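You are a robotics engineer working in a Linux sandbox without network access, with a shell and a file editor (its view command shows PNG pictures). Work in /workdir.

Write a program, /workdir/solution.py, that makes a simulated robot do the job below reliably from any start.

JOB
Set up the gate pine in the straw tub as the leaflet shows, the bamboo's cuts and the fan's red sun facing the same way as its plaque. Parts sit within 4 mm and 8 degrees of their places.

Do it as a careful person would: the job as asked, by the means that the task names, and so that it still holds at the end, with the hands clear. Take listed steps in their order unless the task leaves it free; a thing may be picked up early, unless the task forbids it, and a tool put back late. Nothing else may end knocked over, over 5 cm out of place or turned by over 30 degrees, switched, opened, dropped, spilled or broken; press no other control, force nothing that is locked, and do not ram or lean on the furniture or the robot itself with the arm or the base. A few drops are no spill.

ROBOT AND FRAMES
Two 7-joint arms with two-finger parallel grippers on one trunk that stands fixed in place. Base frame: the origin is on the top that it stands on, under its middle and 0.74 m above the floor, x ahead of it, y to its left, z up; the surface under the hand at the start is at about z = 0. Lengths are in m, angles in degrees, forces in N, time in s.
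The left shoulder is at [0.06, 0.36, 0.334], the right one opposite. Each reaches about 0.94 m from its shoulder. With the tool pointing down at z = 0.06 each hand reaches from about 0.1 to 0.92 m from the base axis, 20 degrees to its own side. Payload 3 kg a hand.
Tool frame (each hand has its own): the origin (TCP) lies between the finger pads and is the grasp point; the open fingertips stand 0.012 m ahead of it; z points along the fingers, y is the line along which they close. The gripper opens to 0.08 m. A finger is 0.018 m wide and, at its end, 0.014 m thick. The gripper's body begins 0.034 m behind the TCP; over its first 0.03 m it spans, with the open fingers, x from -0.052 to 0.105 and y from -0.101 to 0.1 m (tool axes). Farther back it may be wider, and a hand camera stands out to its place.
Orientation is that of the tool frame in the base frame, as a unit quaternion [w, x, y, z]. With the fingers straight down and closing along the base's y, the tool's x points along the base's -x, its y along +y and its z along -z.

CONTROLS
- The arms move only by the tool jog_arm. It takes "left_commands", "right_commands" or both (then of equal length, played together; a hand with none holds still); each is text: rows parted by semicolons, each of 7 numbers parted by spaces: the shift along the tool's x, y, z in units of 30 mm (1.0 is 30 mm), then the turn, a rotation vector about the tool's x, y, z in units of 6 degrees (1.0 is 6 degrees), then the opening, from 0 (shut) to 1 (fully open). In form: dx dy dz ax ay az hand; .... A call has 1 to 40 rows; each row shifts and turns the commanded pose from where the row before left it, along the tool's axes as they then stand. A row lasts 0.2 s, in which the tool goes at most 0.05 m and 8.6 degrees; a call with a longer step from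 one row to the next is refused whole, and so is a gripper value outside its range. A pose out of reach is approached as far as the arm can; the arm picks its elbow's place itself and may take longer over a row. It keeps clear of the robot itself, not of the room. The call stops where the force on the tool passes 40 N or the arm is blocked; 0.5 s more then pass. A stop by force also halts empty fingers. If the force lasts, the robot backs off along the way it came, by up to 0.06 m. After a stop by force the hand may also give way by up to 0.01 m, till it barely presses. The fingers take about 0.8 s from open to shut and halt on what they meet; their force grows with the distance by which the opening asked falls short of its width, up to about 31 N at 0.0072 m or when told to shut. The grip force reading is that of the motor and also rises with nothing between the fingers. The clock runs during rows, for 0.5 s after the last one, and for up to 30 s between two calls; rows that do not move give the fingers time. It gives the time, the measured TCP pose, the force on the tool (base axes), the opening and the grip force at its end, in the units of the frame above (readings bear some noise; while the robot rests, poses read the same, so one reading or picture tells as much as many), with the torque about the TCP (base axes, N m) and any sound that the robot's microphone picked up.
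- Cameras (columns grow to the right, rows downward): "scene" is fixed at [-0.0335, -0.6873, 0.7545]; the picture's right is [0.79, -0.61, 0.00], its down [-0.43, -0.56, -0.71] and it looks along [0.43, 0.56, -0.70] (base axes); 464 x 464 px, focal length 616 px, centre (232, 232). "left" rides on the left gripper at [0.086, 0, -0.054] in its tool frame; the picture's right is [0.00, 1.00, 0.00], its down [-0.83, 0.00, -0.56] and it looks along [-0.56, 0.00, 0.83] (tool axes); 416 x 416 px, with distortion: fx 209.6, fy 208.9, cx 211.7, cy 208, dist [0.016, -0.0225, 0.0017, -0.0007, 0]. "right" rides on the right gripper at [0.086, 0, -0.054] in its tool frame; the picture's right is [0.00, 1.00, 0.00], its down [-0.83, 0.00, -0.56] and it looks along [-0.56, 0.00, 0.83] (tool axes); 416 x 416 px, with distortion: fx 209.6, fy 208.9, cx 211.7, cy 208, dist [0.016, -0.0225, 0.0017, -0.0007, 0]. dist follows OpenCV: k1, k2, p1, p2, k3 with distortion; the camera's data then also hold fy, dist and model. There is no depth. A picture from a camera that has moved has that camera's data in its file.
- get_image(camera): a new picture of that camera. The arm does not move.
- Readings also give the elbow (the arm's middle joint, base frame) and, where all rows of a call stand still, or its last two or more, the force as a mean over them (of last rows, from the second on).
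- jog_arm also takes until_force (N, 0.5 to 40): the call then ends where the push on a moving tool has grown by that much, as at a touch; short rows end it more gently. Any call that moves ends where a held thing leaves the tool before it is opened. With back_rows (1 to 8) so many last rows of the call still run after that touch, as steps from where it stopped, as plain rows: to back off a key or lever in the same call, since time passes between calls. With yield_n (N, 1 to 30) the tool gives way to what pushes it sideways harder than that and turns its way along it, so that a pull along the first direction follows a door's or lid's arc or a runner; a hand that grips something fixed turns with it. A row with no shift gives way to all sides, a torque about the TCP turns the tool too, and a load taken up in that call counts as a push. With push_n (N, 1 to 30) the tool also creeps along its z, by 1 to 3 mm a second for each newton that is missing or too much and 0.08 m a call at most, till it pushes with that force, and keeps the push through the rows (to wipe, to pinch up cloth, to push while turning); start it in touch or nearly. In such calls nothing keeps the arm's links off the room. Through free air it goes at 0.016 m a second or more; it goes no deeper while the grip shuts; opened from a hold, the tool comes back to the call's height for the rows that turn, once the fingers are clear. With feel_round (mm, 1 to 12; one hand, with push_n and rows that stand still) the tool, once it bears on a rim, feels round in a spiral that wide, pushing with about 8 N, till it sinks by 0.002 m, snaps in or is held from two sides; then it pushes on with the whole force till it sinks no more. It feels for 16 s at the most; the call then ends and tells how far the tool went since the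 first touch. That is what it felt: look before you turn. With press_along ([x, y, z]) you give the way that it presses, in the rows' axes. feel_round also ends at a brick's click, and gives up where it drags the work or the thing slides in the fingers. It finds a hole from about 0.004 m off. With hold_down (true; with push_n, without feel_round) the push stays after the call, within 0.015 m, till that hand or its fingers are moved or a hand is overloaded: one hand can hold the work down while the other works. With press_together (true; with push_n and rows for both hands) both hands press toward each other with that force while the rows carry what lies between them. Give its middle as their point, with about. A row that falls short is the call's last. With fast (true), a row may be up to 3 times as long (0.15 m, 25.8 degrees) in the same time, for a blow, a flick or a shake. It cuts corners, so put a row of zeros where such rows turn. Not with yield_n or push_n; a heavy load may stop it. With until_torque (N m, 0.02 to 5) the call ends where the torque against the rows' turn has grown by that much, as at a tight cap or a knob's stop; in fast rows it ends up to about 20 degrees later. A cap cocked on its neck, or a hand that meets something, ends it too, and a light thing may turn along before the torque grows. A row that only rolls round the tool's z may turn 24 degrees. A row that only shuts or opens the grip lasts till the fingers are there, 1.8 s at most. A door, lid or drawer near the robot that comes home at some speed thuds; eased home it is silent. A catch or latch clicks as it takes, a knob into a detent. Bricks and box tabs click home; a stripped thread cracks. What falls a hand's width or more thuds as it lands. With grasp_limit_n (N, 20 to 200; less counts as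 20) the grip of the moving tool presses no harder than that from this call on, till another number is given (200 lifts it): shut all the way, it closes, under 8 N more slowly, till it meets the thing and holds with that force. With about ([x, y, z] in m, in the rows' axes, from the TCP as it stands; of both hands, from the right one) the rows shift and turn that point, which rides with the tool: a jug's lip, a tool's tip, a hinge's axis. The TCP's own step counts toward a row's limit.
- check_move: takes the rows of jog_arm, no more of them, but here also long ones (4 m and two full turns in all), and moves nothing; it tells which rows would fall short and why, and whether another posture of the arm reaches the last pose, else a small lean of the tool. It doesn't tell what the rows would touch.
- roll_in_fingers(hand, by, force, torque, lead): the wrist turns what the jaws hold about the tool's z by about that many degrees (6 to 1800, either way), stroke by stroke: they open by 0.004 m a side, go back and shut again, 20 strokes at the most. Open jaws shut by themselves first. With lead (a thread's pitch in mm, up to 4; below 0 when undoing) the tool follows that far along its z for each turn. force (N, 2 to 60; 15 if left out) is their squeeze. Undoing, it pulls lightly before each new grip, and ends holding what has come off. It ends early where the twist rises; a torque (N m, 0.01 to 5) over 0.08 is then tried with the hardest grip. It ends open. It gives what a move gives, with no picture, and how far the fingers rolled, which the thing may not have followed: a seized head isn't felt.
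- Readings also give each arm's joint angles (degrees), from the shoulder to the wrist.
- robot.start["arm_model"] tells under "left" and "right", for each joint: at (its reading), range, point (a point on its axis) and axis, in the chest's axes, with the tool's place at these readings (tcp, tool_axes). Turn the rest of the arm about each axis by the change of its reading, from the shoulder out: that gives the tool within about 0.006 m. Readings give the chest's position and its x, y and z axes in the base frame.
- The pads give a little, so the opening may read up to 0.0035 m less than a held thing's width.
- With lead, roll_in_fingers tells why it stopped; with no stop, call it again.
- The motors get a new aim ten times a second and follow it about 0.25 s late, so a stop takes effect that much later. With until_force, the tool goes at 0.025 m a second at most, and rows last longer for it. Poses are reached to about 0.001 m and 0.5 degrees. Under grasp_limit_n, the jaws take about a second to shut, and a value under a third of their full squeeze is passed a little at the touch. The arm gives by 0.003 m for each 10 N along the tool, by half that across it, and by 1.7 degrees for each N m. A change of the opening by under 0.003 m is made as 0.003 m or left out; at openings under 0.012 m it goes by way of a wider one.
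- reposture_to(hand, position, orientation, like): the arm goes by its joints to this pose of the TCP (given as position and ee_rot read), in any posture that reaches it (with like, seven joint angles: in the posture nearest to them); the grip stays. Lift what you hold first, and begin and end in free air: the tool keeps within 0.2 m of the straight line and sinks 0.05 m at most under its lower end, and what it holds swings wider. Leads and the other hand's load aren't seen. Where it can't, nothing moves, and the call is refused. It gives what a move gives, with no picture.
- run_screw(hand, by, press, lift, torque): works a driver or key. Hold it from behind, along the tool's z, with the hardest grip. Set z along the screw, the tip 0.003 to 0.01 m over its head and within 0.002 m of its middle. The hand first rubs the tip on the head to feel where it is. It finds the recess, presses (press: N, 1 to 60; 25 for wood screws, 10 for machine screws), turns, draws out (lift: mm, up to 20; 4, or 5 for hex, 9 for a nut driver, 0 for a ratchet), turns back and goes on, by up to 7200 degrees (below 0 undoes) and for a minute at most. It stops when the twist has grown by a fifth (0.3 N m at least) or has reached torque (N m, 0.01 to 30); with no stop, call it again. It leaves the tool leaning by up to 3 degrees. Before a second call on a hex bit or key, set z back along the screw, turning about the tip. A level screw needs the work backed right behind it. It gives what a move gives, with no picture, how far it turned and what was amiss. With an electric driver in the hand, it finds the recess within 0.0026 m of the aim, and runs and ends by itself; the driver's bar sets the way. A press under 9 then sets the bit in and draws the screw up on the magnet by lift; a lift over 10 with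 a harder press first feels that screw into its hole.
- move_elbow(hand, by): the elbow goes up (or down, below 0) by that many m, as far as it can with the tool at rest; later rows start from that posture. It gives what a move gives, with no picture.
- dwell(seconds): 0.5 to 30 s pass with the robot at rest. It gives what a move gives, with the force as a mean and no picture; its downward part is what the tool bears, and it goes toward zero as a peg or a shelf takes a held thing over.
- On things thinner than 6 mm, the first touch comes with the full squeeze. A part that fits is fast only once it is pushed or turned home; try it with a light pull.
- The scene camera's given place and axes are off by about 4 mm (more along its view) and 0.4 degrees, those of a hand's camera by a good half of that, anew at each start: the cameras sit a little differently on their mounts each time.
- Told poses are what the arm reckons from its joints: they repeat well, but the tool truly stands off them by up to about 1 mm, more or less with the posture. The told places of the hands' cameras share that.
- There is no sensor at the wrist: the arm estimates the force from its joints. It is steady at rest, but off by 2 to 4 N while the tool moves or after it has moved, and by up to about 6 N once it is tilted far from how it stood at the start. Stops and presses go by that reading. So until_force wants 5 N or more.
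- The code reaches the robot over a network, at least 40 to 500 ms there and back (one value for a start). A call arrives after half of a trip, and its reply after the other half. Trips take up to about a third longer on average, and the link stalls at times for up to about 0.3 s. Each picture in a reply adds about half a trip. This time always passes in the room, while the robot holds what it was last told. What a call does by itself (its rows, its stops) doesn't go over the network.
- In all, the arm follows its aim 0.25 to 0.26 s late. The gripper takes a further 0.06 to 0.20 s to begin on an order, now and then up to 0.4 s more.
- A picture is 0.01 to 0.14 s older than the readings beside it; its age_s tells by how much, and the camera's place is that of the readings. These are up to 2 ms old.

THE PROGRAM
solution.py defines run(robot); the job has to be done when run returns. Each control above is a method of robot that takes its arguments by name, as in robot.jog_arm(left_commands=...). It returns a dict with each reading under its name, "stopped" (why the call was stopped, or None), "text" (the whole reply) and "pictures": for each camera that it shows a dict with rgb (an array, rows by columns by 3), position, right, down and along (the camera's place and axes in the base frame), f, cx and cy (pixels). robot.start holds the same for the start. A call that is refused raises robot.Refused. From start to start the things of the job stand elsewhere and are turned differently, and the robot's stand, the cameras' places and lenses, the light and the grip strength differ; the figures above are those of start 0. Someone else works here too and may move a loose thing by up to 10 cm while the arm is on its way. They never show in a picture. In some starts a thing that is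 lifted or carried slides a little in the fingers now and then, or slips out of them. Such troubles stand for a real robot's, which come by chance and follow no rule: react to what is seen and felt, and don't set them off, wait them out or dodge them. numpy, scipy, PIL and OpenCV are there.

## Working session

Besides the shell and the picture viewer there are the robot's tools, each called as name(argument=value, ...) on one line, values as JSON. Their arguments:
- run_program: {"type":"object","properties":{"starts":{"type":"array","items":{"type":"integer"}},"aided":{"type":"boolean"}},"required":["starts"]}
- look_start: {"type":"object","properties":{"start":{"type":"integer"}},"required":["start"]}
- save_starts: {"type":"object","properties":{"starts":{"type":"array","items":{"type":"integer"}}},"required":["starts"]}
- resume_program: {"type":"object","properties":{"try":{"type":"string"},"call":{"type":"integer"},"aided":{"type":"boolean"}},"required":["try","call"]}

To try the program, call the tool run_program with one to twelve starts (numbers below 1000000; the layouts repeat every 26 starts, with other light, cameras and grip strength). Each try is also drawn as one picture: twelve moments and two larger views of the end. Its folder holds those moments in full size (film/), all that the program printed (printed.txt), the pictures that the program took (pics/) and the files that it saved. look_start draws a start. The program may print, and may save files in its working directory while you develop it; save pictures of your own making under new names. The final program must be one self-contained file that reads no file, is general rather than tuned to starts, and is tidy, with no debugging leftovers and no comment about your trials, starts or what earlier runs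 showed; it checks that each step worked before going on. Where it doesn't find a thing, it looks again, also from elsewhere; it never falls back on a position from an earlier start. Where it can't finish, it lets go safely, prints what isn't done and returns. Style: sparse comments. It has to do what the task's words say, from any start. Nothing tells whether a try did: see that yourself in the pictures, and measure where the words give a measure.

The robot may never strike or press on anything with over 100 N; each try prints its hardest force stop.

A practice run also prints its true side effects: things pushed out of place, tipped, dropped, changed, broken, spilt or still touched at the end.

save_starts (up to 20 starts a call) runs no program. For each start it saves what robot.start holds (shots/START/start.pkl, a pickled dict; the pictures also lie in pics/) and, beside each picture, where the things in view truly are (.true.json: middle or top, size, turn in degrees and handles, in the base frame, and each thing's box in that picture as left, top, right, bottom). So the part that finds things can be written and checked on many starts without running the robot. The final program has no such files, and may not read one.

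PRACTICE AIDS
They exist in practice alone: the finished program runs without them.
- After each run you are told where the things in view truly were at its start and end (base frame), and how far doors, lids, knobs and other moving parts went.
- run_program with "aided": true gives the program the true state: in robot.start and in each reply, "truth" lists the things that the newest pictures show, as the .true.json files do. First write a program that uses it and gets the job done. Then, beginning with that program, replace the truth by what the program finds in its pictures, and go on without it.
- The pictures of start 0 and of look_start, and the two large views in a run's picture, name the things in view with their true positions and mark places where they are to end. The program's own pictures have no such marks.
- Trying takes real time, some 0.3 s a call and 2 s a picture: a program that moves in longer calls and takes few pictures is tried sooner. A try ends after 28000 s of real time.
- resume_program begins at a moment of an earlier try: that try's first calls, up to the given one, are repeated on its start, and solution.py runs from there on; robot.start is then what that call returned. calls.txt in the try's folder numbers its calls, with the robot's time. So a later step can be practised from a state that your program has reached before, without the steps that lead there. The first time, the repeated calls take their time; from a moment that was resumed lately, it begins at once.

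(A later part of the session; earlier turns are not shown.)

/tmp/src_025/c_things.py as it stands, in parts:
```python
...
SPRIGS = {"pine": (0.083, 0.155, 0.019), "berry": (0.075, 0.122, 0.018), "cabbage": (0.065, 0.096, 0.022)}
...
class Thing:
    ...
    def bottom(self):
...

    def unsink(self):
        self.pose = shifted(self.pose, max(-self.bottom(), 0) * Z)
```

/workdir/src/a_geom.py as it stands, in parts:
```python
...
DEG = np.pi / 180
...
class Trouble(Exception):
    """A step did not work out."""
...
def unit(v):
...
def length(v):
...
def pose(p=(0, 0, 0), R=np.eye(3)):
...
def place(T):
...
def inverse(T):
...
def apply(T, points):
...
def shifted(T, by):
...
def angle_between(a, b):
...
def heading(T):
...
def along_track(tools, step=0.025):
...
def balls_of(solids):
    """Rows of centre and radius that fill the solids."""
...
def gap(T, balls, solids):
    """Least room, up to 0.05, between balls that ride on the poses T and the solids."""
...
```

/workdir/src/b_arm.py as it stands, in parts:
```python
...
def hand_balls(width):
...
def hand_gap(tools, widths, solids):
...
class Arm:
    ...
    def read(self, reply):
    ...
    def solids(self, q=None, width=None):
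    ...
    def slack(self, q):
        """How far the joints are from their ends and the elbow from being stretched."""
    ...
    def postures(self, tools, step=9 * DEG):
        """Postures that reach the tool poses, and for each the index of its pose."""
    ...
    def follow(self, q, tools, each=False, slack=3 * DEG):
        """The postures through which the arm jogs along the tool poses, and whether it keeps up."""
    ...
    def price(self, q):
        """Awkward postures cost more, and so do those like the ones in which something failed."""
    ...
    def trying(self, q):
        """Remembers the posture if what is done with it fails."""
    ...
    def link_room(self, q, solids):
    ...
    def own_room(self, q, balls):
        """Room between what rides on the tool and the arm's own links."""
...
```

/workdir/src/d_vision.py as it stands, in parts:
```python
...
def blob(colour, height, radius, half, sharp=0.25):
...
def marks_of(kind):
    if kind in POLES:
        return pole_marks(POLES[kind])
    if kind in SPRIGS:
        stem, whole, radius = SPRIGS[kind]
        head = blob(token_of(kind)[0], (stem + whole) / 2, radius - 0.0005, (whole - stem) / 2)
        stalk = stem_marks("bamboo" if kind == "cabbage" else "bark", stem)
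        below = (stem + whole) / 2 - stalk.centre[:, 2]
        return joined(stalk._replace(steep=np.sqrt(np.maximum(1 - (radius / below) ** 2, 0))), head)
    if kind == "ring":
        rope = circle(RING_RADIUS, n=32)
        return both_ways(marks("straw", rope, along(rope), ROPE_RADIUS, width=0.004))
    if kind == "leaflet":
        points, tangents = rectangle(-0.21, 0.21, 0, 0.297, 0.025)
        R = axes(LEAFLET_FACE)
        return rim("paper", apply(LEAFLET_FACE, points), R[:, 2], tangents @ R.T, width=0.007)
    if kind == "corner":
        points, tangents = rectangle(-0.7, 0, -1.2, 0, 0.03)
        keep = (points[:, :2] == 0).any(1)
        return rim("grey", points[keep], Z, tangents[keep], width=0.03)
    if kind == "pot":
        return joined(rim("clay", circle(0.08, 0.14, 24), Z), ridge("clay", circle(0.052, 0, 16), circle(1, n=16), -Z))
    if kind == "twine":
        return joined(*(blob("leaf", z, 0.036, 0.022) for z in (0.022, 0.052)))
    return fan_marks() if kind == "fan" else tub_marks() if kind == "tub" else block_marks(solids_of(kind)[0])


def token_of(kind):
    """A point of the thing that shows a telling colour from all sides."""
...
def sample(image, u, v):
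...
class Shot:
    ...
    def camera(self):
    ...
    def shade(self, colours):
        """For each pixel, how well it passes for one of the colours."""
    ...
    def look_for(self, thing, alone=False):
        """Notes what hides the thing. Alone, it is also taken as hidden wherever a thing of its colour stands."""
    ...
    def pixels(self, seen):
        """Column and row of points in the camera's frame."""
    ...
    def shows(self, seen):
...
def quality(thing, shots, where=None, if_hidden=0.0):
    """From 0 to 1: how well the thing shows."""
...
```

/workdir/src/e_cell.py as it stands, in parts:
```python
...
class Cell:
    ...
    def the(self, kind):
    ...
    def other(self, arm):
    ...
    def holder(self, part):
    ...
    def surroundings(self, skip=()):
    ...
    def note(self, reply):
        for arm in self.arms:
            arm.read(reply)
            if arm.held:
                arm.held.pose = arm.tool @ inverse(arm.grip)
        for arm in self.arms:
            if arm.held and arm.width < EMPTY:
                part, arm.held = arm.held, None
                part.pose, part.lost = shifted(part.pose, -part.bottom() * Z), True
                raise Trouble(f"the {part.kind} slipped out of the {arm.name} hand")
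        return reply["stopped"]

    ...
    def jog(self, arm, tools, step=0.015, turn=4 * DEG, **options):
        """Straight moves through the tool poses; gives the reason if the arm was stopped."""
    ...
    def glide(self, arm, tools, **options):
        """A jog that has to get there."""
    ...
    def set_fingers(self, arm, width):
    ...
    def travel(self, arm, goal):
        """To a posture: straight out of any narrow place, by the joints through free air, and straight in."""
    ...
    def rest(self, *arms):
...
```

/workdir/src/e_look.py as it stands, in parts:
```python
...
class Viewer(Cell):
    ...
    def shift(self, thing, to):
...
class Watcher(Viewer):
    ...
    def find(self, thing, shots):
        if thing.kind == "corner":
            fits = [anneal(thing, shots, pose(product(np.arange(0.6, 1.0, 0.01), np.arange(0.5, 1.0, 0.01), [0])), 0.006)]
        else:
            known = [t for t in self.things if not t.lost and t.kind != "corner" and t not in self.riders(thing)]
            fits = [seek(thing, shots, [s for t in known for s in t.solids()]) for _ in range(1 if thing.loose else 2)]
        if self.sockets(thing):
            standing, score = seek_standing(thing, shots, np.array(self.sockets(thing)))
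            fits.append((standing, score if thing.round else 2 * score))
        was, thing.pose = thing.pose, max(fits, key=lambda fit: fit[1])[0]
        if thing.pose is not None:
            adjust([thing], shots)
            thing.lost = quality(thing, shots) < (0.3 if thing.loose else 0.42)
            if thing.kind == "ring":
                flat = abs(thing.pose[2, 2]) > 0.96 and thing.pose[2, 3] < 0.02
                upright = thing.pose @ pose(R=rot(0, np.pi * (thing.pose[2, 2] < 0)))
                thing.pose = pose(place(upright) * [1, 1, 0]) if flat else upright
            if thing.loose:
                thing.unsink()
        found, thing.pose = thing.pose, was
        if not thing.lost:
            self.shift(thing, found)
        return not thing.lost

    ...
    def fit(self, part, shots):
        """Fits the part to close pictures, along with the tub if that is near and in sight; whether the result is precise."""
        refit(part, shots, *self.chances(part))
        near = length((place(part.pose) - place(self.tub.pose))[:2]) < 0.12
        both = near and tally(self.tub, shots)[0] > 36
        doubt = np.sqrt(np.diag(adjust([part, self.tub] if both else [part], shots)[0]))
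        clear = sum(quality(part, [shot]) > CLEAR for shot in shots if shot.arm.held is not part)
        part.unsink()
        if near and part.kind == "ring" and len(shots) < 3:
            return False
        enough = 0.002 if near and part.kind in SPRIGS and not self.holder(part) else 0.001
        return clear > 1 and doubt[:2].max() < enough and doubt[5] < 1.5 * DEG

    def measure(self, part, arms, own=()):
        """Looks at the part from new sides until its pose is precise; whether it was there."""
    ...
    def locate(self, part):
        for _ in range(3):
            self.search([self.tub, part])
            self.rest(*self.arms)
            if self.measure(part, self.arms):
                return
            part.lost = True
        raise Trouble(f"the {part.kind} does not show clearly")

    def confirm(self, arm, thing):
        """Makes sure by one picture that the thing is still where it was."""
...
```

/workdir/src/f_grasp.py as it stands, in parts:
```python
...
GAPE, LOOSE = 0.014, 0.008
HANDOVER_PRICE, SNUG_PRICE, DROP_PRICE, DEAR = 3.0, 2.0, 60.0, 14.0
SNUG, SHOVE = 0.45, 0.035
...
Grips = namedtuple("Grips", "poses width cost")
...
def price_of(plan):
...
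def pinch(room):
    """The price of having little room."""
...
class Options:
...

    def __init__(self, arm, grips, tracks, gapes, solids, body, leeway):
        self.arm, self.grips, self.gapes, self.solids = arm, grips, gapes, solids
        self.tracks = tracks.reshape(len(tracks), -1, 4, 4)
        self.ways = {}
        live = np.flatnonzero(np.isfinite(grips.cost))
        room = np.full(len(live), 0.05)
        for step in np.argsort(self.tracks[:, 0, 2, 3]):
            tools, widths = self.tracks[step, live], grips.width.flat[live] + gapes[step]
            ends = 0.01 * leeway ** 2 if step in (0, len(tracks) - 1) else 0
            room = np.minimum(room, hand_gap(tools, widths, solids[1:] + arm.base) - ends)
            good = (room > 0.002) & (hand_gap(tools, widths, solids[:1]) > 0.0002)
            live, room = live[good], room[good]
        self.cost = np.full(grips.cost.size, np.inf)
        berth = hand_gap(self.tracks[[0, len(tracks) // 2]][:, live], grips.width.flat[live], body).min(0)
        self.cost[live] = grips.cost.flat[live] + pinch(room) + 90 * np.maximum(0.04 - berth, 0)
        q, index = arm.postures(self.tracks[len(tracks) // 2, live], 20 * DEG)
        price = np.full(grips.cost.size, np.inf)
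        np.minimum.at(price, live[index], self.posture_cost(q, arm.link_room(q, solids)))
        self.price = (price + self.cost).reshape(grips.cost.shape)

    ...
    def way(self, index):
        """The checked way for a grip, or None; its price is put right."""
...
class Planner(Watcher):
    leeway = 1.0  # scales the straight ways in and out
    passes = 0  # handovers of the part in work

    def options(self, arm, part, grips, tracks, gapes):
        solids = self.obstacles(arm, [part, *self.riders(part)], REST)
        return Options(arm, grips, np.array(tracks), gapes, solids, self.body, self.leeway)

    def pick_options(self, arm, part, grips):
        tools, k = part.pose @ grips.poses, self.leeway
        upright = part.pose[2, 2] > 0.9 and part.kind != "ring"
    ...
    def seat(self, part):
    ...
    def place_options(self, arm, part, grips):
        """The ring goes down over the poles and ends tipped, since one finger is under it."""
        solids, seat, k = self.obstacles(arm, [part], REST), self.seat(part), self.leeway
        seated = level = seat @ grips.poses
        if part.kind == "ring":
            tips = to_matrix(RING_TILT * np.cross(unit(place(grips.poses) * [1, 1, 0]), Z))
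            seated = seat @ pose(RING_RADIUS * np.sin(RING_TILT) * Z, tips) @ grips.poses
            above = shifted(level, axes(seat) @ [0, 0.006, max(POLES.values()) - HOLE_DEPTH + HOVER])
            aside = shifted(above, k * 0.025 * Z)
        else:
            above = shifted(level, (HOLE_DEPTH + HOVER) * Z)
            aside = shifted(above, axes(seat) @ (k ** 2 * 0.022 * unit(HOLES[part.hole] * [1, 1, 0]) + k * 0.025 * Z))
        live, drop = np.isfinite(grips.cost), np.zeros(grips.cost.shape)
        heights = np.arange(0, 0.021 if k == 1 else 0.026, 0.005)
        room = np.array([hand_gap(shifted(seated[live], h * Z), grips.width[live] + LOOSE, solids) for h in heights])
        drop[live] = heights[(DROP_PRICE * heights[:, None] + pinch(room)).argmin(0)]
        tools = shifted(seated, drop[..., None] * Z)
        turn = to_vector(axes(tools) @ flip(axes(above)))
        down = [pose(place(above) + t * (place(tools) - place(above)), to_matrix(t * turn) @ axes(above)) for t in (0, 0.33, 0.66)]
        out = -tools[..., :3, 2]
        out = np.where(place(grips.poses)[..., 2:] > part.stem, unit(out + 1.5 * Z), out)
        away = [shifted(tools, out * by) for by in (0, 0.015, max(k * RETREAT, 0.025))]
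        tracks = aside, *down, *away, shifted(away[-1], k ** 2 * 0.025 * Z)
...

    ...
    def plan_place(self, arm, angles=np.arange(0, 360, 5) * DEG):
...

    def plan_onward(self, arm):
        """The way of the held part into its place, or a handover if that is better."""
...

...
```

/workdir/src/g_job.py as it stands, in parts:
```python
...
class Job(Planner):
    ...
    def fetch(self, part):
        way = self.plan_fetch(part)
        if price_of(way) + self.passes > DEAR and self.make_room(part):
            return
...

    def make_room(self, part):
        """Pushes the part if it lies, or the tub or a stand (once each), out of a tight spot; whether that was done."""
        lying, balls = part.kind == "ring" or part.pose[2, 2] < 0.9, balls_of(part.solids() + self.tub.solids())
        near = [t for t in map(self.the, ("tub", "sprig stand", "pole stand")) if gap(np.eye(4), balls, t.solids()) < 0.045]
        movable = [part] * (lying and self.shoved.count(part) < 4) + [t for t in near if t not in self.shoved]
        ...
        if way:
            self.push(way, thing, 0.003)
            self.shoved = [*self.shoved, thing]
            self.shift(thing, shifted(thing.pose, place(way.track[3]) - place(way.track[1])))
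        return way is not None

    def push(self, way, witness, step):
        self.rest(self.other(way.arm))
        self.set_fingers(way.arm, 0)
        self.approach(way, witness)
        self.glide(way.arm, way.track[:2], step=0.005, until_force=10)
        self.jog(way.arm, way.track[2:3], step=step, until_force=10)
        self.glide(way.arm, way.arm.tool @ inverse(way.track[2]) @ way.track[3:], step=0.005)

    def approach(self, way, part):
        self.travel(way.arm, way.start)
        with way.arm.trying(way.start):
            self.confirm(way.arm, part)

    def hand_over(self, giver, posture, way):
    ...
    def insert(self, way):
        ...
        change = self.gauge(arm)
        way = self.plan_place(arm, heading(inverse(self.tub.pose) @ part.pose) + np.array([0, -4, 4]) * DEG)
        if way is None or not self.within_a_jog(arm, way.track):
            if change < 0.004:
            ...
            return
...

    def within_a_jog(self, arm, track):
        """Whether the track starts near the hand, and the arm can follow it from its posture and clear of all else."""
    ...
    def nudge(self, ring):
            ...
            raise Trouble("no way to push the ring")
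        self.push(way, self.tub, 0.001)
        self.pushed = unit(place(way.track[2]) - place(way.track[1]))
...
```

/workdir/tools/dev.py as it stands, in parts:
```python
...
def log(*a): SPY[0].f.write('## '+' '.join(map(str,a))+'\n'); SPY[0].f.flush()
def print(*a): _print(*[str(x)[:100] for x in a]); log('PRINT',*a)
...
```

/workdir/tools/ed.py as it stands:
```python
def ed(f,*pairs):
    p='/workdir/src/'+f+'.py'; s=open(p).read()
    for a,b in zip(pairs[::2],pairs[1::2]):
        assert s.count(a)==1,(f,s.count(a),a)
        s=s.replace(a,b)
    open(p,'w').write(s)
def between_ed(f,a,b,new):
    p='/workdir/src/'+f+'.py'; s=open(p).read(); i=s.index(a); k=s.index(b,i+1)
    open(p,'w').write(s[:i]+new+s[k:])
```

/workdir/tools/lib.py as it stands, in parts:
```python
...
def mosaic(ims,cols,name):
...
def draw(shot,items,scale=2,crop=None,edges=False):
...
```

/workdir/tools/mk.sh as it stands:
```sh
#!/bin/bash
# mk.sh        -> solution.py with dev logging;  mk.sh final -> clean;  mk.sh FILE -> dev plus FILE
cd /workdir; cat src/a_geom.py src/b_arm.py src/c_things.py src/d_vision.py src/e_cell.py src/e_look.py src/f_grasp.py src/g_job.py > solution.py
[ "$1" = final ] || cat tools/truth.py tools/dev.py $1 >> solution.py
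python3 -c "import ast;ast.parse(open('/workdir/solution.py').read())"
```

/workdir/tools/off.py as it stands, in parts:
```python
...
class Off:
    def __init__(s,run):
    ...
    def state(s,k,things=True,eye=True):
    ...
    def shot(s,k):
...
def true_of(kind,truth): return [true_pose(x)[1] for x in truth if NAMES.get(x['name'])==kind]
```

```bash
cd /workdir && grep -n "" runs/027_start168/spy.txt | sed -n '/===== pine right pine t=727/,/===== pine left pine t=1256/p' | grep "##" | cut -c1-200; grep "^##" runs/027_start157/spy.txt | cut -c4-190 | grep -v "^NEWS" | sed -n 141,215p
```

```text
432:## ===== pine right pine t=727
443:## fit pine [81, 82] ok q [0.76, 0.64] sd [0.63, 0.75, 0.46] 0.0 e[-1.9, 0.1, -0.3] t-0.8 y0.0 tub 
444:## plan_pick pine right pine left price 32.9 at [1.0, -2.0, 119.0] lean 90 w54 cpu 18
445:## plan_pick pine right pine left price 32.2 at [1.0, -2.0, 119.0] lean 90 w54 cpu 19
446:## SHOVE ('pine', 'right', np.float64(3.4), array([ 0.503, -0.026,  0.03 ]), array([-0.006,  0.034,  0.   ]))
463:## NEWS pine e[0.9, -2.3, 0.7] t-0.8 y0.0
468:## fit pine [84, 85] ok q [0.66, 0.53] sd [0.66, 0.57, 0.47] 0.0 e[-0.3, -1.0, 1.0] t-0.1 y0.0 tub e[-0.2, -1.5, -0.5] t0.0 y-0.0
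469:## plan_pick pine right pine right price 29.8 at [1.0, -2.0, 120.0] lean 67 w54 cpu 17
470:## plan_pick pine right pine right price 29.8 at [1.0, -2.0, 120.0] lean 67 w54 cpu 18
471:## SHOVE ('tub', 'right', np.float64(0.5), array([ 0.437, -0.084,  0.049]), array([-0.027,  0.022,  0.   ]))
490:## fit pine [87, 88] ok q [0.62, 0.54] sd [0.74, 0.75, 0.5] 0.0 e[-0.6, -1.0, 1.8] t0.7 y0.0 tub 
491:## plan_pick pine right pine left price 10.2 at [5.0, -6.0, 11.0] lean 105 w10 cpu 18
500:## NEWS tub e[-0.3, -0.7, -0.5] t0.0 y-0.1
502:## PRINT the left arm did not get through: stopped in row 12 (left hand): the force on the tool changed by as much as was asked; the commanded pose now lies on the row's line, as far along as the 
515:## fit pine [90, 91] ok q [0.62, 0.52] sd [0.69, 0.59, 0.47] 0.0 e[-0.9, -1.1, 2.0] t0.9 y0.0 tub e[-0.8, -1.9, -0.5] t0.0 y0.5
516:## plan_pick pine right pine right price 29.6 at [1.0, -2.0, 120.0] lean 67 w54 cpu 16
517:## plan_pick pine right pine right price 29.6 at [1.0, -2.0, 120.0] lean 67 w54 cpu 17
518:## SHOVE ('pine', 'left', np.float64(2.2), array([0.466, 0.092, 0.03 ]), array([ 0.006, -0.034,  0.   ]))
533:## NEWS pine e[1.2, -1.7, 2.0] t0.9 y0.0
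538:## fit pine [93, 94] ok q [0.73, 0.57] sd [0.74, 0.62, 0.49] 0.0 e[-0.4, -1.8, 1.9] t0.9 y0.0 tub e[-0.9, -2.4, -0.5] t0.0 y0.5
539:## plan_pick pine right pine left price 32.7 at [1.0, -2.0, 119.0] lean 79 w54 cpu 17
540:## plan_pick pine right pine right price 31.2 at [1.0, -2.0, 120.0] lean 67 w54 cpu 18
541:## SHOVE ('pine', 'right', np.float64(2.4), array([0.471, 0.057, 0.03 ]), array([ 0.018, -0.03 ,  0.   ]))
562:## fit pine [96, 97] ok q [0.84, 0.67] sd [0.65, 0.72, 0.45] 0.0 e[-1.2, -1.0, 2.3] t1.3 y0.0 tub 
563:## plan_pick pine right pine right price 10.3 at [5.0, -6.0, 13.0] lean 90 w10 cpu 16
573:## plan_place None 
574:## plan_handover ('left price 0.0 at [0.0, 1.0, 121.0] lean 30 w38', np.float64(4.1)) cpu 4
575:## hand_over
585:## fit pine [101, 102, 100] ok q [0.44, 0.59, 0.56] sd [0.47, 0.58, 0.95] 0.0 e[0.2, -1.9, 0.9] t0.3 y0.0 tub e[1.0, -1.7, -0.5] t0.0 y0.1
586:## gauge 2.8
592:## slippage 0.0 e[0.2, -1.9, 0.9] t0.3 y0.0
600:## plan_place left price 0.5 at [-0.0, 1.0, 120.0] lean 30 w39 
601:## insert
616:## fit pine [107, 108, 106] ok q [0.55, 0.77, 0.59] sd [0.41, 0.59, 0.56] 0.0 e[-0.1, -0.7, 3.5] t0.8 y0.0 tub e[-1.1, -0.6, -0.5] t0.0 y0.3
617:## gauge 3.7
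618:## plan_place left price 0.7 at [-2.0, -1.0, 117.0] lean 29 w39 again
624:## slippage 0.0 e[-0.7, -0.3, 2.5] t-0.8 y0.0
637:## fit pine [112, 113] ok q [0.43, 0.43] sd [0.72, 0.73, 0.91] 0.0 e[-1.8, 0.4, 9.5] t1.4 y0.0 !!! tub e[-1.3, -1.0, -0.5] t0.0 y0.3
638:## misfit pine 0.46 [ 0.9  1.9 10.1] -0.1
639:## ===== pine left pine t=1256
plan_handover ('left price 0.0 at [3.0, -2.0, 116.0] lean 64 w28', np.float64(18.2)) cpu 1
SNUG right 18.2
hand_over
fit short pole [95, 96, 94] ok q [0.75, 0.81, 0.26] sd [0.4, 0.42, 0.36] 0.4 e[-1.8, -3.0, 2.0] t0.2 y0.5 tub 
gauge 6.3
plan_place None 
plan_handover ('left price 0.0 at [3.0, -3.0, 115.0] lean 77 w28', np.float64(22.8)) cpu 1
plan_place None 
plan_handover ('left price 0.0 at [3.0, -2.0, 116.0] lean 64 w28', np.float64(18.4)) cpu 1
SNUG right 18.4
hand_over
fit short pole [99, 100, 98] ok q [0.77, 0.8, 0.3] sd [0.4, 0.42, 0.37] 0.4 e[-2.1, -2.0, 1.5] t0.3 y0.5 tub 
gauge 0.6
slippage 0.0 e[-2.1, -2.0, 1.5] t0.3 y0.5
plan_place None 
plan_handover ('right price 0.0 at [-2.0, 3.0, 71.0] lean 77 w28', np.float64(27.3)) cpu 1
plan_place left price 7.2 at [3.0, -3.0, 116.0] lean 64 w28 
plan_handover ('right price 0.0 at [-3.0, 2.0, 72.0] lean 64 w28', np.float64(22.7)) cpu 2
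SNUG left 7.2
insert
fit short pole [105, 106, 104] ok q [0.67, 0.61, 0.43] sd [0.43, 0.41, 0.28] 0.7 e[-1.4, -0.5, 1.2] t0.5 y-0.2 tub e[-1.0, 0.7, -0.5] t0.0 y0.7
gauge 4.5
plan_place None again
plan_place None 
plan_handover ('right price 0.0 at [-3.0, 3.0, 71.0] lean 77 w28', np.float64(27.3)) cpu 1
plan_place None 
plan_handover ('right price 0.0 at [-3.0, 3.0, 71.0] lean 77 w28', np.float64(22.6)) cpu 2
SNUG left 22.6
hand_over
fit short pole [109, 110, 108] NO q [0.66, 0.78, 0.63] sd [0.5, 0.39, 0.43] 2.2 e[-0.3, 0.1, -6.2] t1.0 y11.0 !!! tub 
fit short pole [109, 110, 111, 108] NO q [0.58, 0.84, 0.88, 0.65] sd [0.36, 0.37, 0.37] 2.0 e[-0.6, 1.3, -2.8] t-0.1 y4.4 tub 
fit short pole [109, 110, 111, 112, 108] NO q [0.54, 0.82, 0.88, 0.85, 0.65] sd [0.33, 0.33, 0.32] 1.7 e[-0.6, 1.5, -1.8] t-0.2 y0.9 tub 
fit short pole [109, 110, 111, 112, 113, 108] ok q [0.54, 0.81, 0.88, 0.85, 0.62, 0.7] sd [0.28, 0.28, 0.29] 1.0 e[-0.7, 1.5, -1.3] t-0.1 y-0.3 tub 
gauge 2.4
slippage 0.0 e[-0.6, 1.5, -1.3] t-0.1 y-0.3
plan_place None 
plan_place None 
put_down
fit short pole [117, 118] ok q [0.54, 0.81] sd [0.5, 0.47, 0.4] 1.3 e[-0.8, 1.2, 0.6] t-0.5 y-2.6 tub 
plan_pick short pole short pole right price 15.8 at [-4.0, 1.0, 69.0] lean 110 w28 cpu 2
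plan_pick short pole short pole right price 11.1 at [-4.0, 1.0, 69.0] lean 110 w28 cpu 5
SNUG short pole 11.1
SHOVE ('tub', 'right', np.float64(0.7), array([0.144, 0.099, 0.049]), array([0.035, 0.   , 0.   ]))
fit short pole [120, 121] ok q [0.68, 0.85] sd [0.49, 0.45, 0.44] 0.8 e[-1.4, 0.9, 0.4] t-0.3 y-1.7 tub 
plan_pick short pole short pole right price 9.3 at [-4.0, 1.0, 47.0] lean 110 w28 cpu 5
SHOVE None
plan_place None 
plan_handover ('left price 0.0 at [3.0, -2.0, 116.0] lean 64 w28', np.float64(14.7)) cpu 1
plan_place None 
plan_handover ('left price 0.0 at [3.0, -2.0, 116.0] lean 64 w28', np.float64(13.4)) cpu 1
hand_over
fit short pole [125, 126, 124] ok q [0.77, 0.54, 0.7] sd [0.51, 0.4, 0.35] 0.4 e[-1.8, -0.5, 0.5] t-0.7 y0.2 tub 
gauge 5.7
slippage 8.6 e[-0.5, -3.9, 2.0] t-0.9 y-13.3
plan_place None 
plan_handover ('left price 0.0 at [3.0, -2.0, 116.0] lean 64 w28', np.float64(14.7)) cpu 1
plan_place None 
plan_handover ('left price 0.0 at [3.0, -2.0, 116.0] lean 64 w28', np.float64(13.4)) cpu 1
hand_over
fit short pole [131, 132, 130] ok q [0.65, 0.73, 0.69] sd [0.48, 0.4, 0.38] 1.2 e[-1.3, -2.1, 0.4] t-0.7 y-1.8 tub 
gauge 10.1
plan_place None 
plan_handover ('left price 0.0 at [3.0, -2.0, 116.0] lean 64 w28', np.float64(14.7)) cpu 1
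plan_place None 
plan_handover ('left price 0.0 at [3.0, -2.0, 116.0] lean 64 w28', np.float64(13.4)) cpu 1
hand_over
fit short pole [135, 136, 134] ok q [0.64, 0.73, 0.68] sd [0.48, 0.36, 0.37] 0.6 e[-1.6, -2.1, 1.2] t0.0 y0.1 tub 
gauge 1.6
slippage 0.0 e[-1.6, -2.1, 1.2] t0.0 y0.1
plan_place None 
plan_handover ('right price 0.0 at [-3.0, 2.0, 72.0] lean 64 w28', np.float64(19.2)) cpu 2
plan_place left price 7.1 at [4.0, -0.0, 116.0] lean 64 w28 
plan_handover ('right price 0.0 at [-3.0, 2.0, 72.0] lean 64 w28', np.float64(17.9)) cpu 2
SNUG left 7.1
insert
```

```bash
cd /workdir && cat > /tmp/a.py <<'E'
exec(open('/workdir/tools/off.py').read())
o=Off('027_start157')
for k0,k1 in ((44,47),(64,67),(84,87),(104,107)):
  for k in (k0,k1):
    j=o.state(k); arm=j.left; part=arm.held; j.leeway=1.0 if k0==44 else SNUG
    grips=Grips(arm.grip[None,None],np.full((1,1),arm.span),np.zeros((1,1)))
    op=j.place_options(arm,part,grips); solids=op.solids
    tr=op.tracks[:,0]
    print(k,'grip',(place(arm.grip)*1000).round(1),'z',arm.grip[:3,2].round(2),'y',arm.grip[:3,1].round(2),'price',op.price.round(1),'cost',op.cost.round(1),'way',op.way((0,0)) is not None)
    print('  hand',[round(float(hand_gap(t[None],np.array([arm.span+g]),solids[1:]+arm.base)[0])*1000,1) for t,g in zip(tr,op.gapes)], 'drop',((tr[4]-j.seat(part)@arm.grip)[2,3]*1000).round())
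    q=arm.postures(tr[:1])[0]
    if len(q):
        path,good=arm.follow(q,along_track(tr),each=True); lr=arm.link_room(path,solids).min(0); orr=arm.own_room(path,hand_balls(arm.span+GAPE)).min(0)
        print('  n',len(q),'keeps',good.all(0).sum(),'link',(lr[good.all(0)]*1000).round(),'own',(orr[good.all(0)]*1000).round(),'slack',(arm.slack(path).min(0)[good.all(0)]/DEG).round())
    else: print('  no postures')
E
python3 /tmp/a.py
```

```text
44 grip [ 3.4 -2.5 95.3] z [-0.69  0.58 -0.44] y [0.65 0.76 0.  ] price [[5.3]] cost [3.3] way True
  hand [24.9, 2.9, 2.8, 2.8, 2.9, 16.3, 34.3, 34.3] drop 0.0
  n 6 keeps 3 link [32. 22. 14.] own [24. 26. 26.] slack [ 9. 11. 10.]
47 grip [ 1.4 -0.6 94.4] z [-0.7   0.57 -0.43] y [ 0.63  0.77 -0.01] price [[inf]] cost [inf] way True
  hand [21.7, -0.7, -0.8, -0.9, -1.0, 12.5, 30.6, 30.7] drop 0.0
  n 7 keeps 3 link [31. 21. 13.] own [27. 28. 27.] slack [ 9. 11. 10.]
64 grip [  2.1  -3.6 115.8] z [-0.78  0.45 -0.44] y [-0.5  -0.87  0.  ] price [[5.7]] cost [2.5] way True
  hand [10.2, 5.7, 4.2, 4.1, 5.0, 18.0, 26.8, 26.9] drop 0.0
  n 8 keeps 7 link [ 28.  19.   9.   1. -37. -48. -54.] own [28. 28. 28. 28. 28. 29. 29.] slack [ 5.  8. 10. 11.  9. 11. 10.]
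67 grip [  0.3   0.8 115.9] z [-0.73  0.53 -0.44] y [-0.59 -0.81  0.01] price [[inf]] cost [inf] way True
  hand [8.2, 3.7, -1.6, -1.7, -1.9, 11.5, 20.5, 20.5] drop 0.0
  n 13 keeps 8 link [ 50.  40.  30.  20.  11. -35. -40. -38.] own [10. 29. 29. 29. 28. 28. 28. 28.] slack [ 9. 11. 12. 14.  7.  8. 12. 10.]
84 grip [  2.4  -2.4 116.4] z [-0.78  0.45 -0.44] y [-0.5  -0.86  0.  ] price [[6.1]] cost [2.9] way True
  hand [9.5, 5.1, 3.3, 3.3, 4.1, 17.2, 26.0, 26.0] drop 0.0
  n 8 keeps 7 link [ 28.  19.   9.   0. -37. -48. -54.] own [29. 29. 29. 29. 29. 30. 30.] slack [ 5.  8. 10. 11.  9. 11. 10.]
87 grip [  0.    1.  116.7] z [-0.72  0.54 -0.44] y [-0.61 -0.79  0.01] price [[inf]] cost [inf] way True
  hand [8.5, 4.1, -2.0, -2.1, -2.5, 11.0, 20.0, 20.0] drop 0.0
  n 12 keeps 8 link [ 50.  43.  32.  23.  14. -32. -36. -33.] own [ 5. 25. 29. 28. 28. 28. 28. 28.] slack [ 8. 10. 12. 13.  7.  8. 11. 10.]
104 grip [  2.8  -2.7 116.4] z [-0.78  0.45 -0.44] y [-0.5  -0.87 -0.  ] price [[5.8]] cost [2.5] way True
  hand [10.1, 5.7, 4.1, 4.1, 4.9, 18.0, 26.9, 26.9] drop 0.0
  n 8 keeps 7 link [ 27.  18.   9.  -0. -37. -48. -55.] own [28. 28. 28. 28. 29. 29. 30.] slack [ 5.  8. 10. 11.  8. 11.  9.]
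107 grip [  0.8   0.3 115.8] z [-0.78  0.45 -0.43] y [-0.5  -0.86  0.  ] price [[inf]] cost [inf] way True
  hand [7.0, 2.5, 0.7, 0.7, 1.2, 14.5, 23.4, 23.4] drop 0.0
  n 8 keeps 7 link [ 27.  18.   9.   0. -36. -47. -54.] own [31. 31. 31. 31. 32. 32. 33.] slack [ 6.  8. 10. 11.  9. 12. 10.]
```

```bash
cd /workdir && cat > /tmp/a.py <<'E'
exec(open('/workdir/tools/off.py').read())
ims=[]
for run,ks in (('027_start162',(85,86,171,172)),('027_start165',(147,148,149,150)),('027_start161',(190,191,193,194))):
  o=Off(run)
  for k in ks:
    j=o.state(k); s=o.shot(k); ps=[t for t in j.things if t.kind=='pine' and t.hole and t.pose[2,2]>.9]
    p=min(ps,key=lambda t:angle_between(apply(t.pose,t.token[None])[0]-s.eye,s.camera[:3,2]))
    T=min(true_of('pine',o.log[k]['truth']),key=lambda T:length(place(T)-place(p.pose)))
    ims.append(draw(s,[(p,T,(255,255,0))],scale=2,crop=300))
mosaic(ims,4,'pines')
E
python3 /tmp/a.py
```

```text
(no output)
```

View /workdir/view/pines.png

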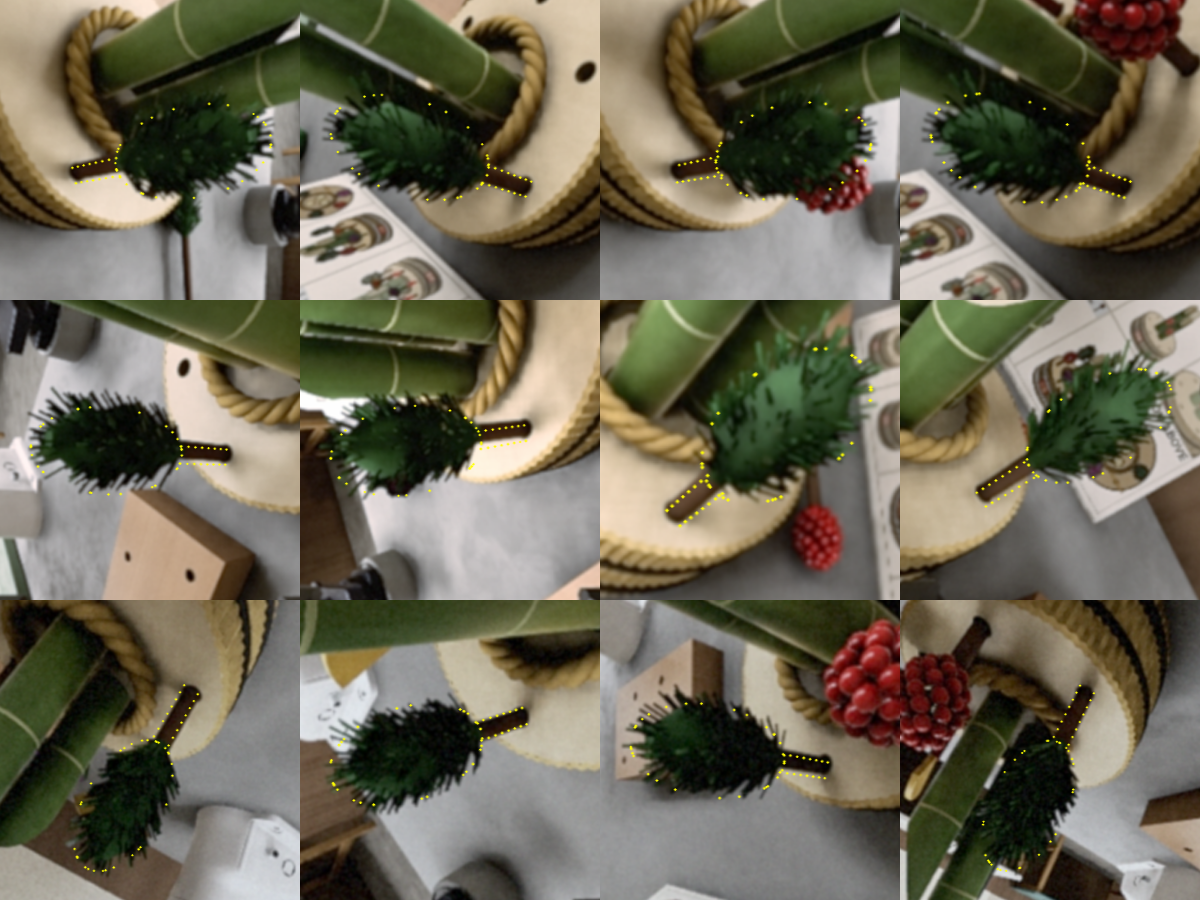

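```bash
cd /workdir && cat > /tmp/a.py <<'E'
exec(open('/workdir/tools/off.py').read())
import re
# silhouette profile of the pine head from side views over plain backgrounds, in the true frame
acc={}
zs=np.arange(0.07,0.175,0.002); rs=np.arange(0,0.032,0.001)
tot=np.zeros((len(zs),len(rs))); cnt=np.zeros_like(tot)
for run in ('027_start162','027_start165','027_start161','027_start159','027_start166','027_start167','027_start156','027_start163'):
  o=Off(run)
  for k,e in enumerate(o.log):
    if e['part']!='pine' or 'look_at' in e['tag'] : continue
    if not e['now']: continue
    j=o.state(k); s=o.shot(k)
    for T in true_of('pine',e['now']):
        tok=apply(T,np.array([[0,0,.119]]))[0]; v=s.eye-tok
        if length(v)>.3 or abs(unit(v)@T[:3,2])>.35 or T[2,3]<0.08: continue
        side=unit(np.cross(v,T[:3,2]))
        me=min([t for t in j.things if t.kind=='pine'],key=lambda t:length(place(t.pose)-place(T)))
        if length(place(me.pose)-place(T))>.006: continue
        s.look_for(me,alone=True)
        for sg in(1,-1):
            P=place(T)+zs[:,None,None]*T[:3,2]+sg*rs[None,:,None]*side
            seen=apply(inverse(s.camera),P); ok=s.shows(seen); u,w=s.pixels(seen)
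            rgb=sample(s.rgb,u,w); dark=(sample(s.shade('leaf'),u,w)>.3)|(rgb.max(-1)<25)
            tot+=ok*dark; cnt+=ok
np.set_printoptions(linewidth=220)
print(cnt.max())
print('   ',(rs*1000).astype(int)[::2])
for z,row in zip(zs,tot/np.maximum(cnt,1)): print(int(round(z*1000)),(row[::2]*99).astype(int))
E
python3 /tmp/a.py
```

```text
38.0
    [ 0  2  4  6  8 10 12 14 16 18 20 22 24 26 28 30]
70 [29  9  6  3  3  0  0  2  2  0  0  0  0  3  6  6]
72 [20  8  5  5  5  2  0  0  2  0  0  0  0  3  6  3]
74 [20 13  8  2  5  5  0  0  2  0  0  0  0  0  0  0]
76 [15 16  5  2  2  2  0  3  2  0  0  0  0  0  0  0]
78 [31 27  8  5  5  5  0  0  2  0  0  0  0  0  0  0]
80 [60 56 24 11  2  2  2  2  2  0  0  0  0  0  0  0]
82 [93 88 55 19  8  5  5  5  5  5  5  5  6  0  3  3]
84 [99 93 71 35 19 13  5  5  5  8 11 11  9  9  9  9]
86 [99 99 88 57 33 22 13 13 11 11 11 12  9  9  9 12]
88 [99 99 99 79 60 35 19 16 13 13 11 14  9  9 12  9]
90 [99 99 99 90 79 55 38 22 19 16 11  9 12  8 12  8]
92 [99 99 99 99 88 71 55 33 27 18 13 14 14 17 11 11]
94 [99 99 99 99 93 82 71 55 37 24 19 16 11 14 11 14]
96 [99 99 99 99 96 88 77 60 42 29 19 14 11 14 14 14]
98 [99 99 99 99 96 96 79 71 40 24 22 18 14  9 18 14]
100 [99 99 99 99 96 96 96 77 48 25 24 15 12  9 15 15]
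102 [99 99 99 99 99 96 96 90 52 30 19 13 11  7 13 12]
104 [99 99 99 99 99 99 90 78 51 29 25 11  3  7  7 10]
106 [99 99 99 99 99 99 93 79 56 27 17 18  8  8  8  4]
108 [99 99 99 99 99 99 92 67 61 33 28 19  4  4  5  8]
110 [99 99 99 99 99 99 95 81 58 47 31 15 16  5 10 10]
112 [99 99 99 99 99 95 95 78 56 55 29 22 22  5  5  5]
114 [99 99 99 99 99 96 95 85 68 45 33 29 26 20  5  5]
116 [99 99 99 99 99 99 92 88 71 53 34 29 27 11 11  6]
118 [99 99 99 96 99 99 99 88 77 53 37 26 27 16  5 11]
120 [99 99 99 99 99 99 95 81 58 51 36 34 12  5  5  5]
122 [99 99 99 99 99 99 95 87 75 43 36 17 12  6  5  5]
124 [99 99 99 99 99 99 95 83 67 49 36 24  6  0  5  5]
126 [99 99 99 99 99 95 84 73 63 42 41 29 17  0  0  5]
128 [99 99 99 99 99 99 85 71 53 24 36 15 16 11  0  0]
130 [99 99 99 99 99 99 95 73 62 25 23 14 15 10  5  0]
132 [99 99 99 99 99 95 89 67 49 25 16  9  5  0  5  0]
134 [99 99 99 99 99 95 89 76 34 17 19  4  5  5  4  5]
136 [99 99 99 99 99 99 86 70 31 19 17  3  4  4  4  5]
138 [99 99 99 99 95 89 66 46 23 16 10  4  4  0  0  0]
140 [99 99 99 96 80 61 49 36 23  9  6  3  3  0  0  0]
142 [99 99 95 86 58 40 33 16 13  9  6  3  3  0  0  0]
144 [99 99 95 62 39 26 19 21 10  7  3  7  3  3  0  0]
146 [85 79 75 52 36 16  6 13  7  7  3  7  8  7  3  4]
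148 [63 77 64 44 27 10  9  7 10  7  7 11  4  4  0  3]
150 [42 42 40 23 17  6 10  6  6  6  7  3  3  3  0  7]
152 [21 21 21  6 10  3  3  6  3  3  3  3  3  3  0  3]
154 [14 10 14  3  0  3  7  7  7  7  3  3  7  0  0  4]
156 [ 0 10  7  0  0  3  3  3  3  3  3  3  3  0  0  4]
158 [7 0 0 0 0 0 3 3 3 3 3 3 3 0 0 8]
160 [ 0  0  0  0  0  0  0  3  3  3  3  3  3  3  0 12]
162 [0 0 0 0 0 0 0 0 0 0 7 7 7 7 0 8]
164 [0 0 0 0 0 0 0 0 0 3 3 3 0 0 3 8]
166 [0 0 0 0 3 3 0 0 3 3 3 3 0 0 3 4]
168 [0 0 0 0 3 3 0 3 7 3 3 0 0 0 4 4]
170 [0 0 0 0 3 3 3 7 3 3 0 0 0 0 4 4]
172 [0 0 0 3 3 7 7 3 3 3 0 0 0 0 3 4]
174 [0 0 0 3 7 7 3 3 3 0 0 0 0 3 4 4]
```

```bash
cd /workdir && cat > tools/bench3.py <<'E'
# replays logged 'fit pine' groups with other head parameters
exec(open('/workdir/tools/off.py').read())
import re
whole=float(sys.argv[1]); rad=float(sys.argv[2]); SPRIGS['pine']=(0.083,whole,rad)
if len(sys.argv)>3: exec(open(sys.argv[3]).read())
rows={'seated':[],'held':[],'lying':[]}
for run in ('027_start162','027_start165','027_start161','027_start159','027_start166','027_start167','027_start156'):
  o=Off(run)
  for m in re.finditer(r'## fit pine (\[[0-9, ]*\])',open(o.dir+'/spy.txt').read()):
    ks=eval(m.group(1)); k=max(ks)
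    if len(ks)>3: continue
    j=o.state(k); shots=[o.shot(x) for x in ks]; j=o.state(min(ks))
    for s in shots: s.things=j.things
    ps=[t for t in j.things if t.kind=='pine']; s=shots[0]
    p=next((a.held for a in j.arms if a.held),None) or min(ps,key=lambda t:angle_between(apply(t.pose,t.token[None])[0]-s.eye,s.camera[:3,2]))
    Ts=true_of('pine',o.log[k]['now'] or [])
    if not Ts: continue
    T=min(Ts,key=lambda T:length(place(T)-place(p.pose)))
    if length(place(T)-place(p.pose))>.03: continue
    ok=j.fit(p,shots); d=(inverse(T)@p.pose); e=place(d)*1000
    rows['held' if j.holder(p) else 'seated' if T[2,2]>.9 else 'lying'].append([length(e[:2]),e[2],angle_between(d[:3,2],Z)/DEG,quality(p,shots),ok])
for n,r in rows.items():
    r=np.array(r,float); print(sys.argv[1:],n,len(r),'mean',r.mean(0).round(2),'sd z %.1f'%r[:,1].std(),'max',abs(r).max(0).round(1)[:3],'minq %.2f'%r[:,3].min())
E
(python3 tools/bench3.py 0.155 0.019 > /tmp/o1 2>&1 & python3 tools/bench3.py 0.150 0.018 > /tmp/o2 2>&1; wait); cat /tmp/o1 /tmp/o2
```

```text
['0.155', '0.019'] seated 40 mean [2.46 5.66 1.68 0.43 0.68] sd z 4.9 max [ 5.8 16.5  5.4] minq 0.36
['0.155', '0.019'] held 25 mean [4.08 1.09 2.41 0.63 0.96] sd z 1.5 max [12.9  3.1 10.1] minq 0.50
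['0.155', '0.019'] lying 14 mean [2.29 0.22 0.76 0.71 0.93] sd z 1.2 max [6.5 2.9 2.2] minq 0.30
['0.150', '0.018'] seated 40 mean [2.33 6.3  1.39 0.49 0.92] sd z 2.6 max [ 5.6 11.   4.6] minq 0.38
['0.150', '0.018'] held 25 mean [3.72 1.5  2.26 0.71 0.96] sd z 1.0 max [12.9  3.4 10. ] minq 0.54
['0.150', '0.018'] lying 14 mean [1.59 0.08 0.76 0.8  0.93] sd z 1.2 max [5.8 2.2 1.3] minq 0.69
```

```bash
cd /workdir && (python3 tools/bench3.py 0.150 0.0165 > /tmp/o1 2>&1 & python3 tools/bench3.py 0.153 0.0172 > /tmp/o2 2>&1; wait); cat /tmp/o1 /tmp/o2
```

```text
['0.150', '0.0165'] seated 40 mean [2.13 6.24 1.46 0.5  0.9 ] sd z 2.3 max [ 5.7 10.1  3.9] minq 0.37
['0.150', '0.0165'] held 25 mean [3.74 1.29 2.18 0.73 0.96] sd z 1.2 max [13.2  4.4 10.1] minq 0.50
['0.150', '0.0165'] lying 14 mean [ 1.57 -0.08  0.8   0.8   0.93] sd z 1.3 max [5.8 2.5 1.9] minq 0.72
['0.153', '0.0172'] seated 40 mean [2.26 6.3  1.3  0.45 0.8 ] sd z 2.9 max [ 5.5 11.9  3.4] minq 0.32
['0.153', '0.0172'] held 25 mean [3.95 1.26 2.3  0.68 0.96] sd z 1.1 max [13.1  2.7 10.1] minq 0.48
['0.153', '0.0172'] lying 14 mean [ 1.78 -0.04  0.63  0.78  0.93] sd z 1.3 max [7.7 2.9 1. ] minq 0.65
```

```bash
cd /workdir && cp -r src /tmp/src_027 && cat > /tmp/e.py <<'E'
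exec(open('/workdir/tools/ed.py').read())
ed('d_vision','''        head = blob(token_of(kind)[0], (stem + whole) / 2, radius - 0.0005, (whole - stem) / 2)
''','''        if kind == "pine":  # the needles' tips hardly show
            whole, radius = whole - 0.005, radius - 0.0015
        head = blob(token_of(kind)[0], (stem + whole) / 2, radius - 0.0005, (whole - stem) / 2)
''')
ed('c_things','''    def unsink(self):
        self.pose = shifted(self.pose, max(-self.bottom(), 0) * Z)
''','''    def settle(self, within=0.0):
        """Sets it on the table if it is taken to be below the top, or no more than so far above."""
        if self.bottom() < within:
            self.pose = shifted(self.pose, -self.bottom() * Z)
''')
ed('e_cell','''                part.pose, part.lost = shifted(part.pose, -part.bottom() * Z), True
''','''                part.lost = True
                part.settle(np.inf)
''')
ed('e_look','''                thing.unsink()
        found''','''                thing.settle(0.014 * (thing.pose[2, 2] < 0.9))
        found''','''        part.unsink()
''','''        part.settle()
''','''            if self.measure(part, self.arms):
                return
''','''            if self.measure(part, self.arms) and gap(part.pose, balls_of(part.shape), self.surroundings([part])) < 0.012:
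                return
''')
ed('f_grasp','''    def __init__(self, arm, grips, tracks, gapes, solids, body, leeway):''','''    def __init__(self, arm, grips, tracks, gapes, solids, body, leeway, graze):''',
'''solids[1:] + arm.base) - ends)''','''solids[1:] + arm.base) - ends + graze)''',
'''    passes = 0  # handovers''','''    graze = 0.0  # by how much the hand may come closer to things than otherwise
    passes = 0  # handovers''',
'''self.body, self.leeway)''','''self.body, self.leeway, self.graze)''',
'''        drop[live] = heights[(DROP_PRICE * heights[:, None] + pinch(room)).argmin(0)]''','''        drop[live] = heights[(DROP_PRICE * heights[:, None] + pinch(room + self.graze)).argmin(0)]''',
'''    def plan_onward(self, arm):''','''    def plan_descent(self, arm):
        """The way down for the held part as it now sits in the hand. If it can't be turned, the hand may brush the others."""
        angles = heading(inverse(self.tub.pose) @ arm.held.pose) + np.array([0, -4, 4]) * DEG
        way = self.plan_place(arm, angles)
        if way is None and not arm.held.round:
            self.graze = 0.0045
            way = self.plan_place(arm)
            self.graze = 0.0
        return way

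    def plan_onward(self, arm):''')
ed('g_job','''        way = self.plan_place(arm, heading(inverse(self.tub.pose) @ part.pose) + np.array([0, -4, 4]) * DEG)
''','''        way = self.plan_descent(arm)
''','''        if price_of(way) + self.passes > DEAR and self.make_room(part):''','''        if price_of(way) + self.passes > DEAR and self.make_room(part, way is None):''',
'''    def make_room(self, part):
        """Pushes the part if it lies, or the tub or a stand (once each), out of a tight spot; whether that was done."""
        lying, balls = part.kind == "ring" or part.pose[2, 2] < 0.9, balls_of(part.solids() + self.tub.solids())
''','''    def make_room(self, part, stuck):
        """Pushes the part, or the tub or a stand (once each), out of a tight spot; whether that was done.
        A part that leans may roll off when it falls, so it is pushed only if there is no grip for it."""
        lying = part.kind == "ring" or abs(part.pose[2, 2]) < (0.9 if stuck else 0.3)
        balls = balls_of(part.solids() + self.tub.solids())
''','''            self.push(way, thing, 0.003)
            self.shoved = [*self.shoved, thing]
            self.shift(thing, shifted(thing.pose, place(way.track[3]) - place(way.track[1])))
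        return way is not None

    def push(self, way, witness, step):
        self.rest(self.other(way.arm))
        self.set_fingers(way.arm, 0)
        self.approach(way, witness)
        self.glide(way.arm, way.track[:2], step=0.005, until_force=10)
        self.jog(way.arm, way.track[2:3], step=step, until_force=10)
        self.glide(way.arm, way.arm.tool @ inverse(way.track[2]) @ way.track[3:], step=0.005)

    def approach(self, way, part):
        self.travel(way.arm, way.start)
        with way.arm.trying(way.start):
            self.confirm(way.arm, part)
''','''            shortfall = self.push(way, thing, 0.003, 25 if thing is self.tub else 12)
            self.shoved = [*self.shoved, thing]
            self.shift(thing, shifted(thing.pose, (place(way.track[3]) - place(way.track[1]) - shortfall) * [1, 1, 0]))
        return way is not None

    def push(self, way, witness, step, force):
        """Gives by how much the push fell short."""
        arm = way.arm
        self.rest(self.other(arm))
        self.set_fingers(arm, 0)
        self.approach(way, witness)
        self.glide(arm, way.track[:2], step=0.005, until_force=10)
        self.jog(arm, way.track[2:3], step=step, until_force=force)
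        shortfall = place(way.track[2]) - place(arm.tool)
        self.glide(arm, shifted(way.track[3:], -shortfall), step=0.005)
        return shortfall

    def approach(self, way, part):
        """Goes to the start of the way and makes sure that the part is still there and the way still clear."""
        self.travel(way.arm, way.start)
        with way.arm.trying(way.start):
            for thing in self.confirm(way.arm, part).news:
                if hand_gap(along_track(way.track), np.array(way.width + GAPE), thing.solids()).min() < 0:
                    raise Trouble(f"the {thing.kind} has got in the way")
''','''        self.push(way, self.tub, 0.001)''','''        self.push(way, self.tub, 0.001, 10)''')
E
python3 /tmp/e.py; grep -n unsink src/* tools/*.py; sed -i 's/\.unsink()/.settle()/' tools/*.py; tools/mk.sh; cat > /tmp/a.py <<'E'
exec(open('/workdir/tools/off.py').read())
o=Off('027_start157')
for k in (47,67,87,107):
    j=o.state(k); arm=j.left; j.leeway=1.0 if k==47 else SNUG
    w=j.plan_descent(arm); print(k,w and w.price, w and j.within_a_jog(arm,w.track), w and hand_gap(along_track(w.track), np.array(w.width + GAPE), j.tub.solids()).min())
o=Off('027_start186'); j=o.state(152); p=j.the('berry'); print(gap(p.pose, balls_of(p.shape), j.surroundings([p])))
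for k in (148,168,178):
    j=o.state(k); print([(p.kind,round(float(gap(p.pose, balls_of(p.shape), j.surroundings([p]))),4)) for p in j.things if p.loose])
E
python3 /tmp/a.py
```

```text
47 6.931085014364221 True 0.02052299395799637
67 6.7981702609247385 True 0.006338782325387
87 6.982394629951335 False 0.006356397360563277
107 6.445932069826544 True 0.006132626622915267
0.03269399997591972
[('tall pole', -0.0441), ('medium pole', -0.0445), ('short pole', -0.0444), ('ring', -0.0015), ('pine', -0.0279), ('pine', -0.0265), ('berry', 0.001), ('cabbage', -0.0252), ('fan', -0.0273)]
[('tall pole', -0.0441), ('medium pole', -0.0445), ('short pole', -0.0444), ('ring', -0.0015), ('pine', -0.0279), ('pine', -0.0265), ('berry', 0.0001), ('cabbage', -0.0252), ('fan', -0.0273)]
[('tall pole', -0.0441), ('medium pole', -0.0445), ('short pole', -0.0444), ('ring', -0.0015), ('pine', -0.0281), ('pine', -0.0249), ('berry', -0.0271), ('cabbage', -0.0271), ('fan', -0.0292)]
```

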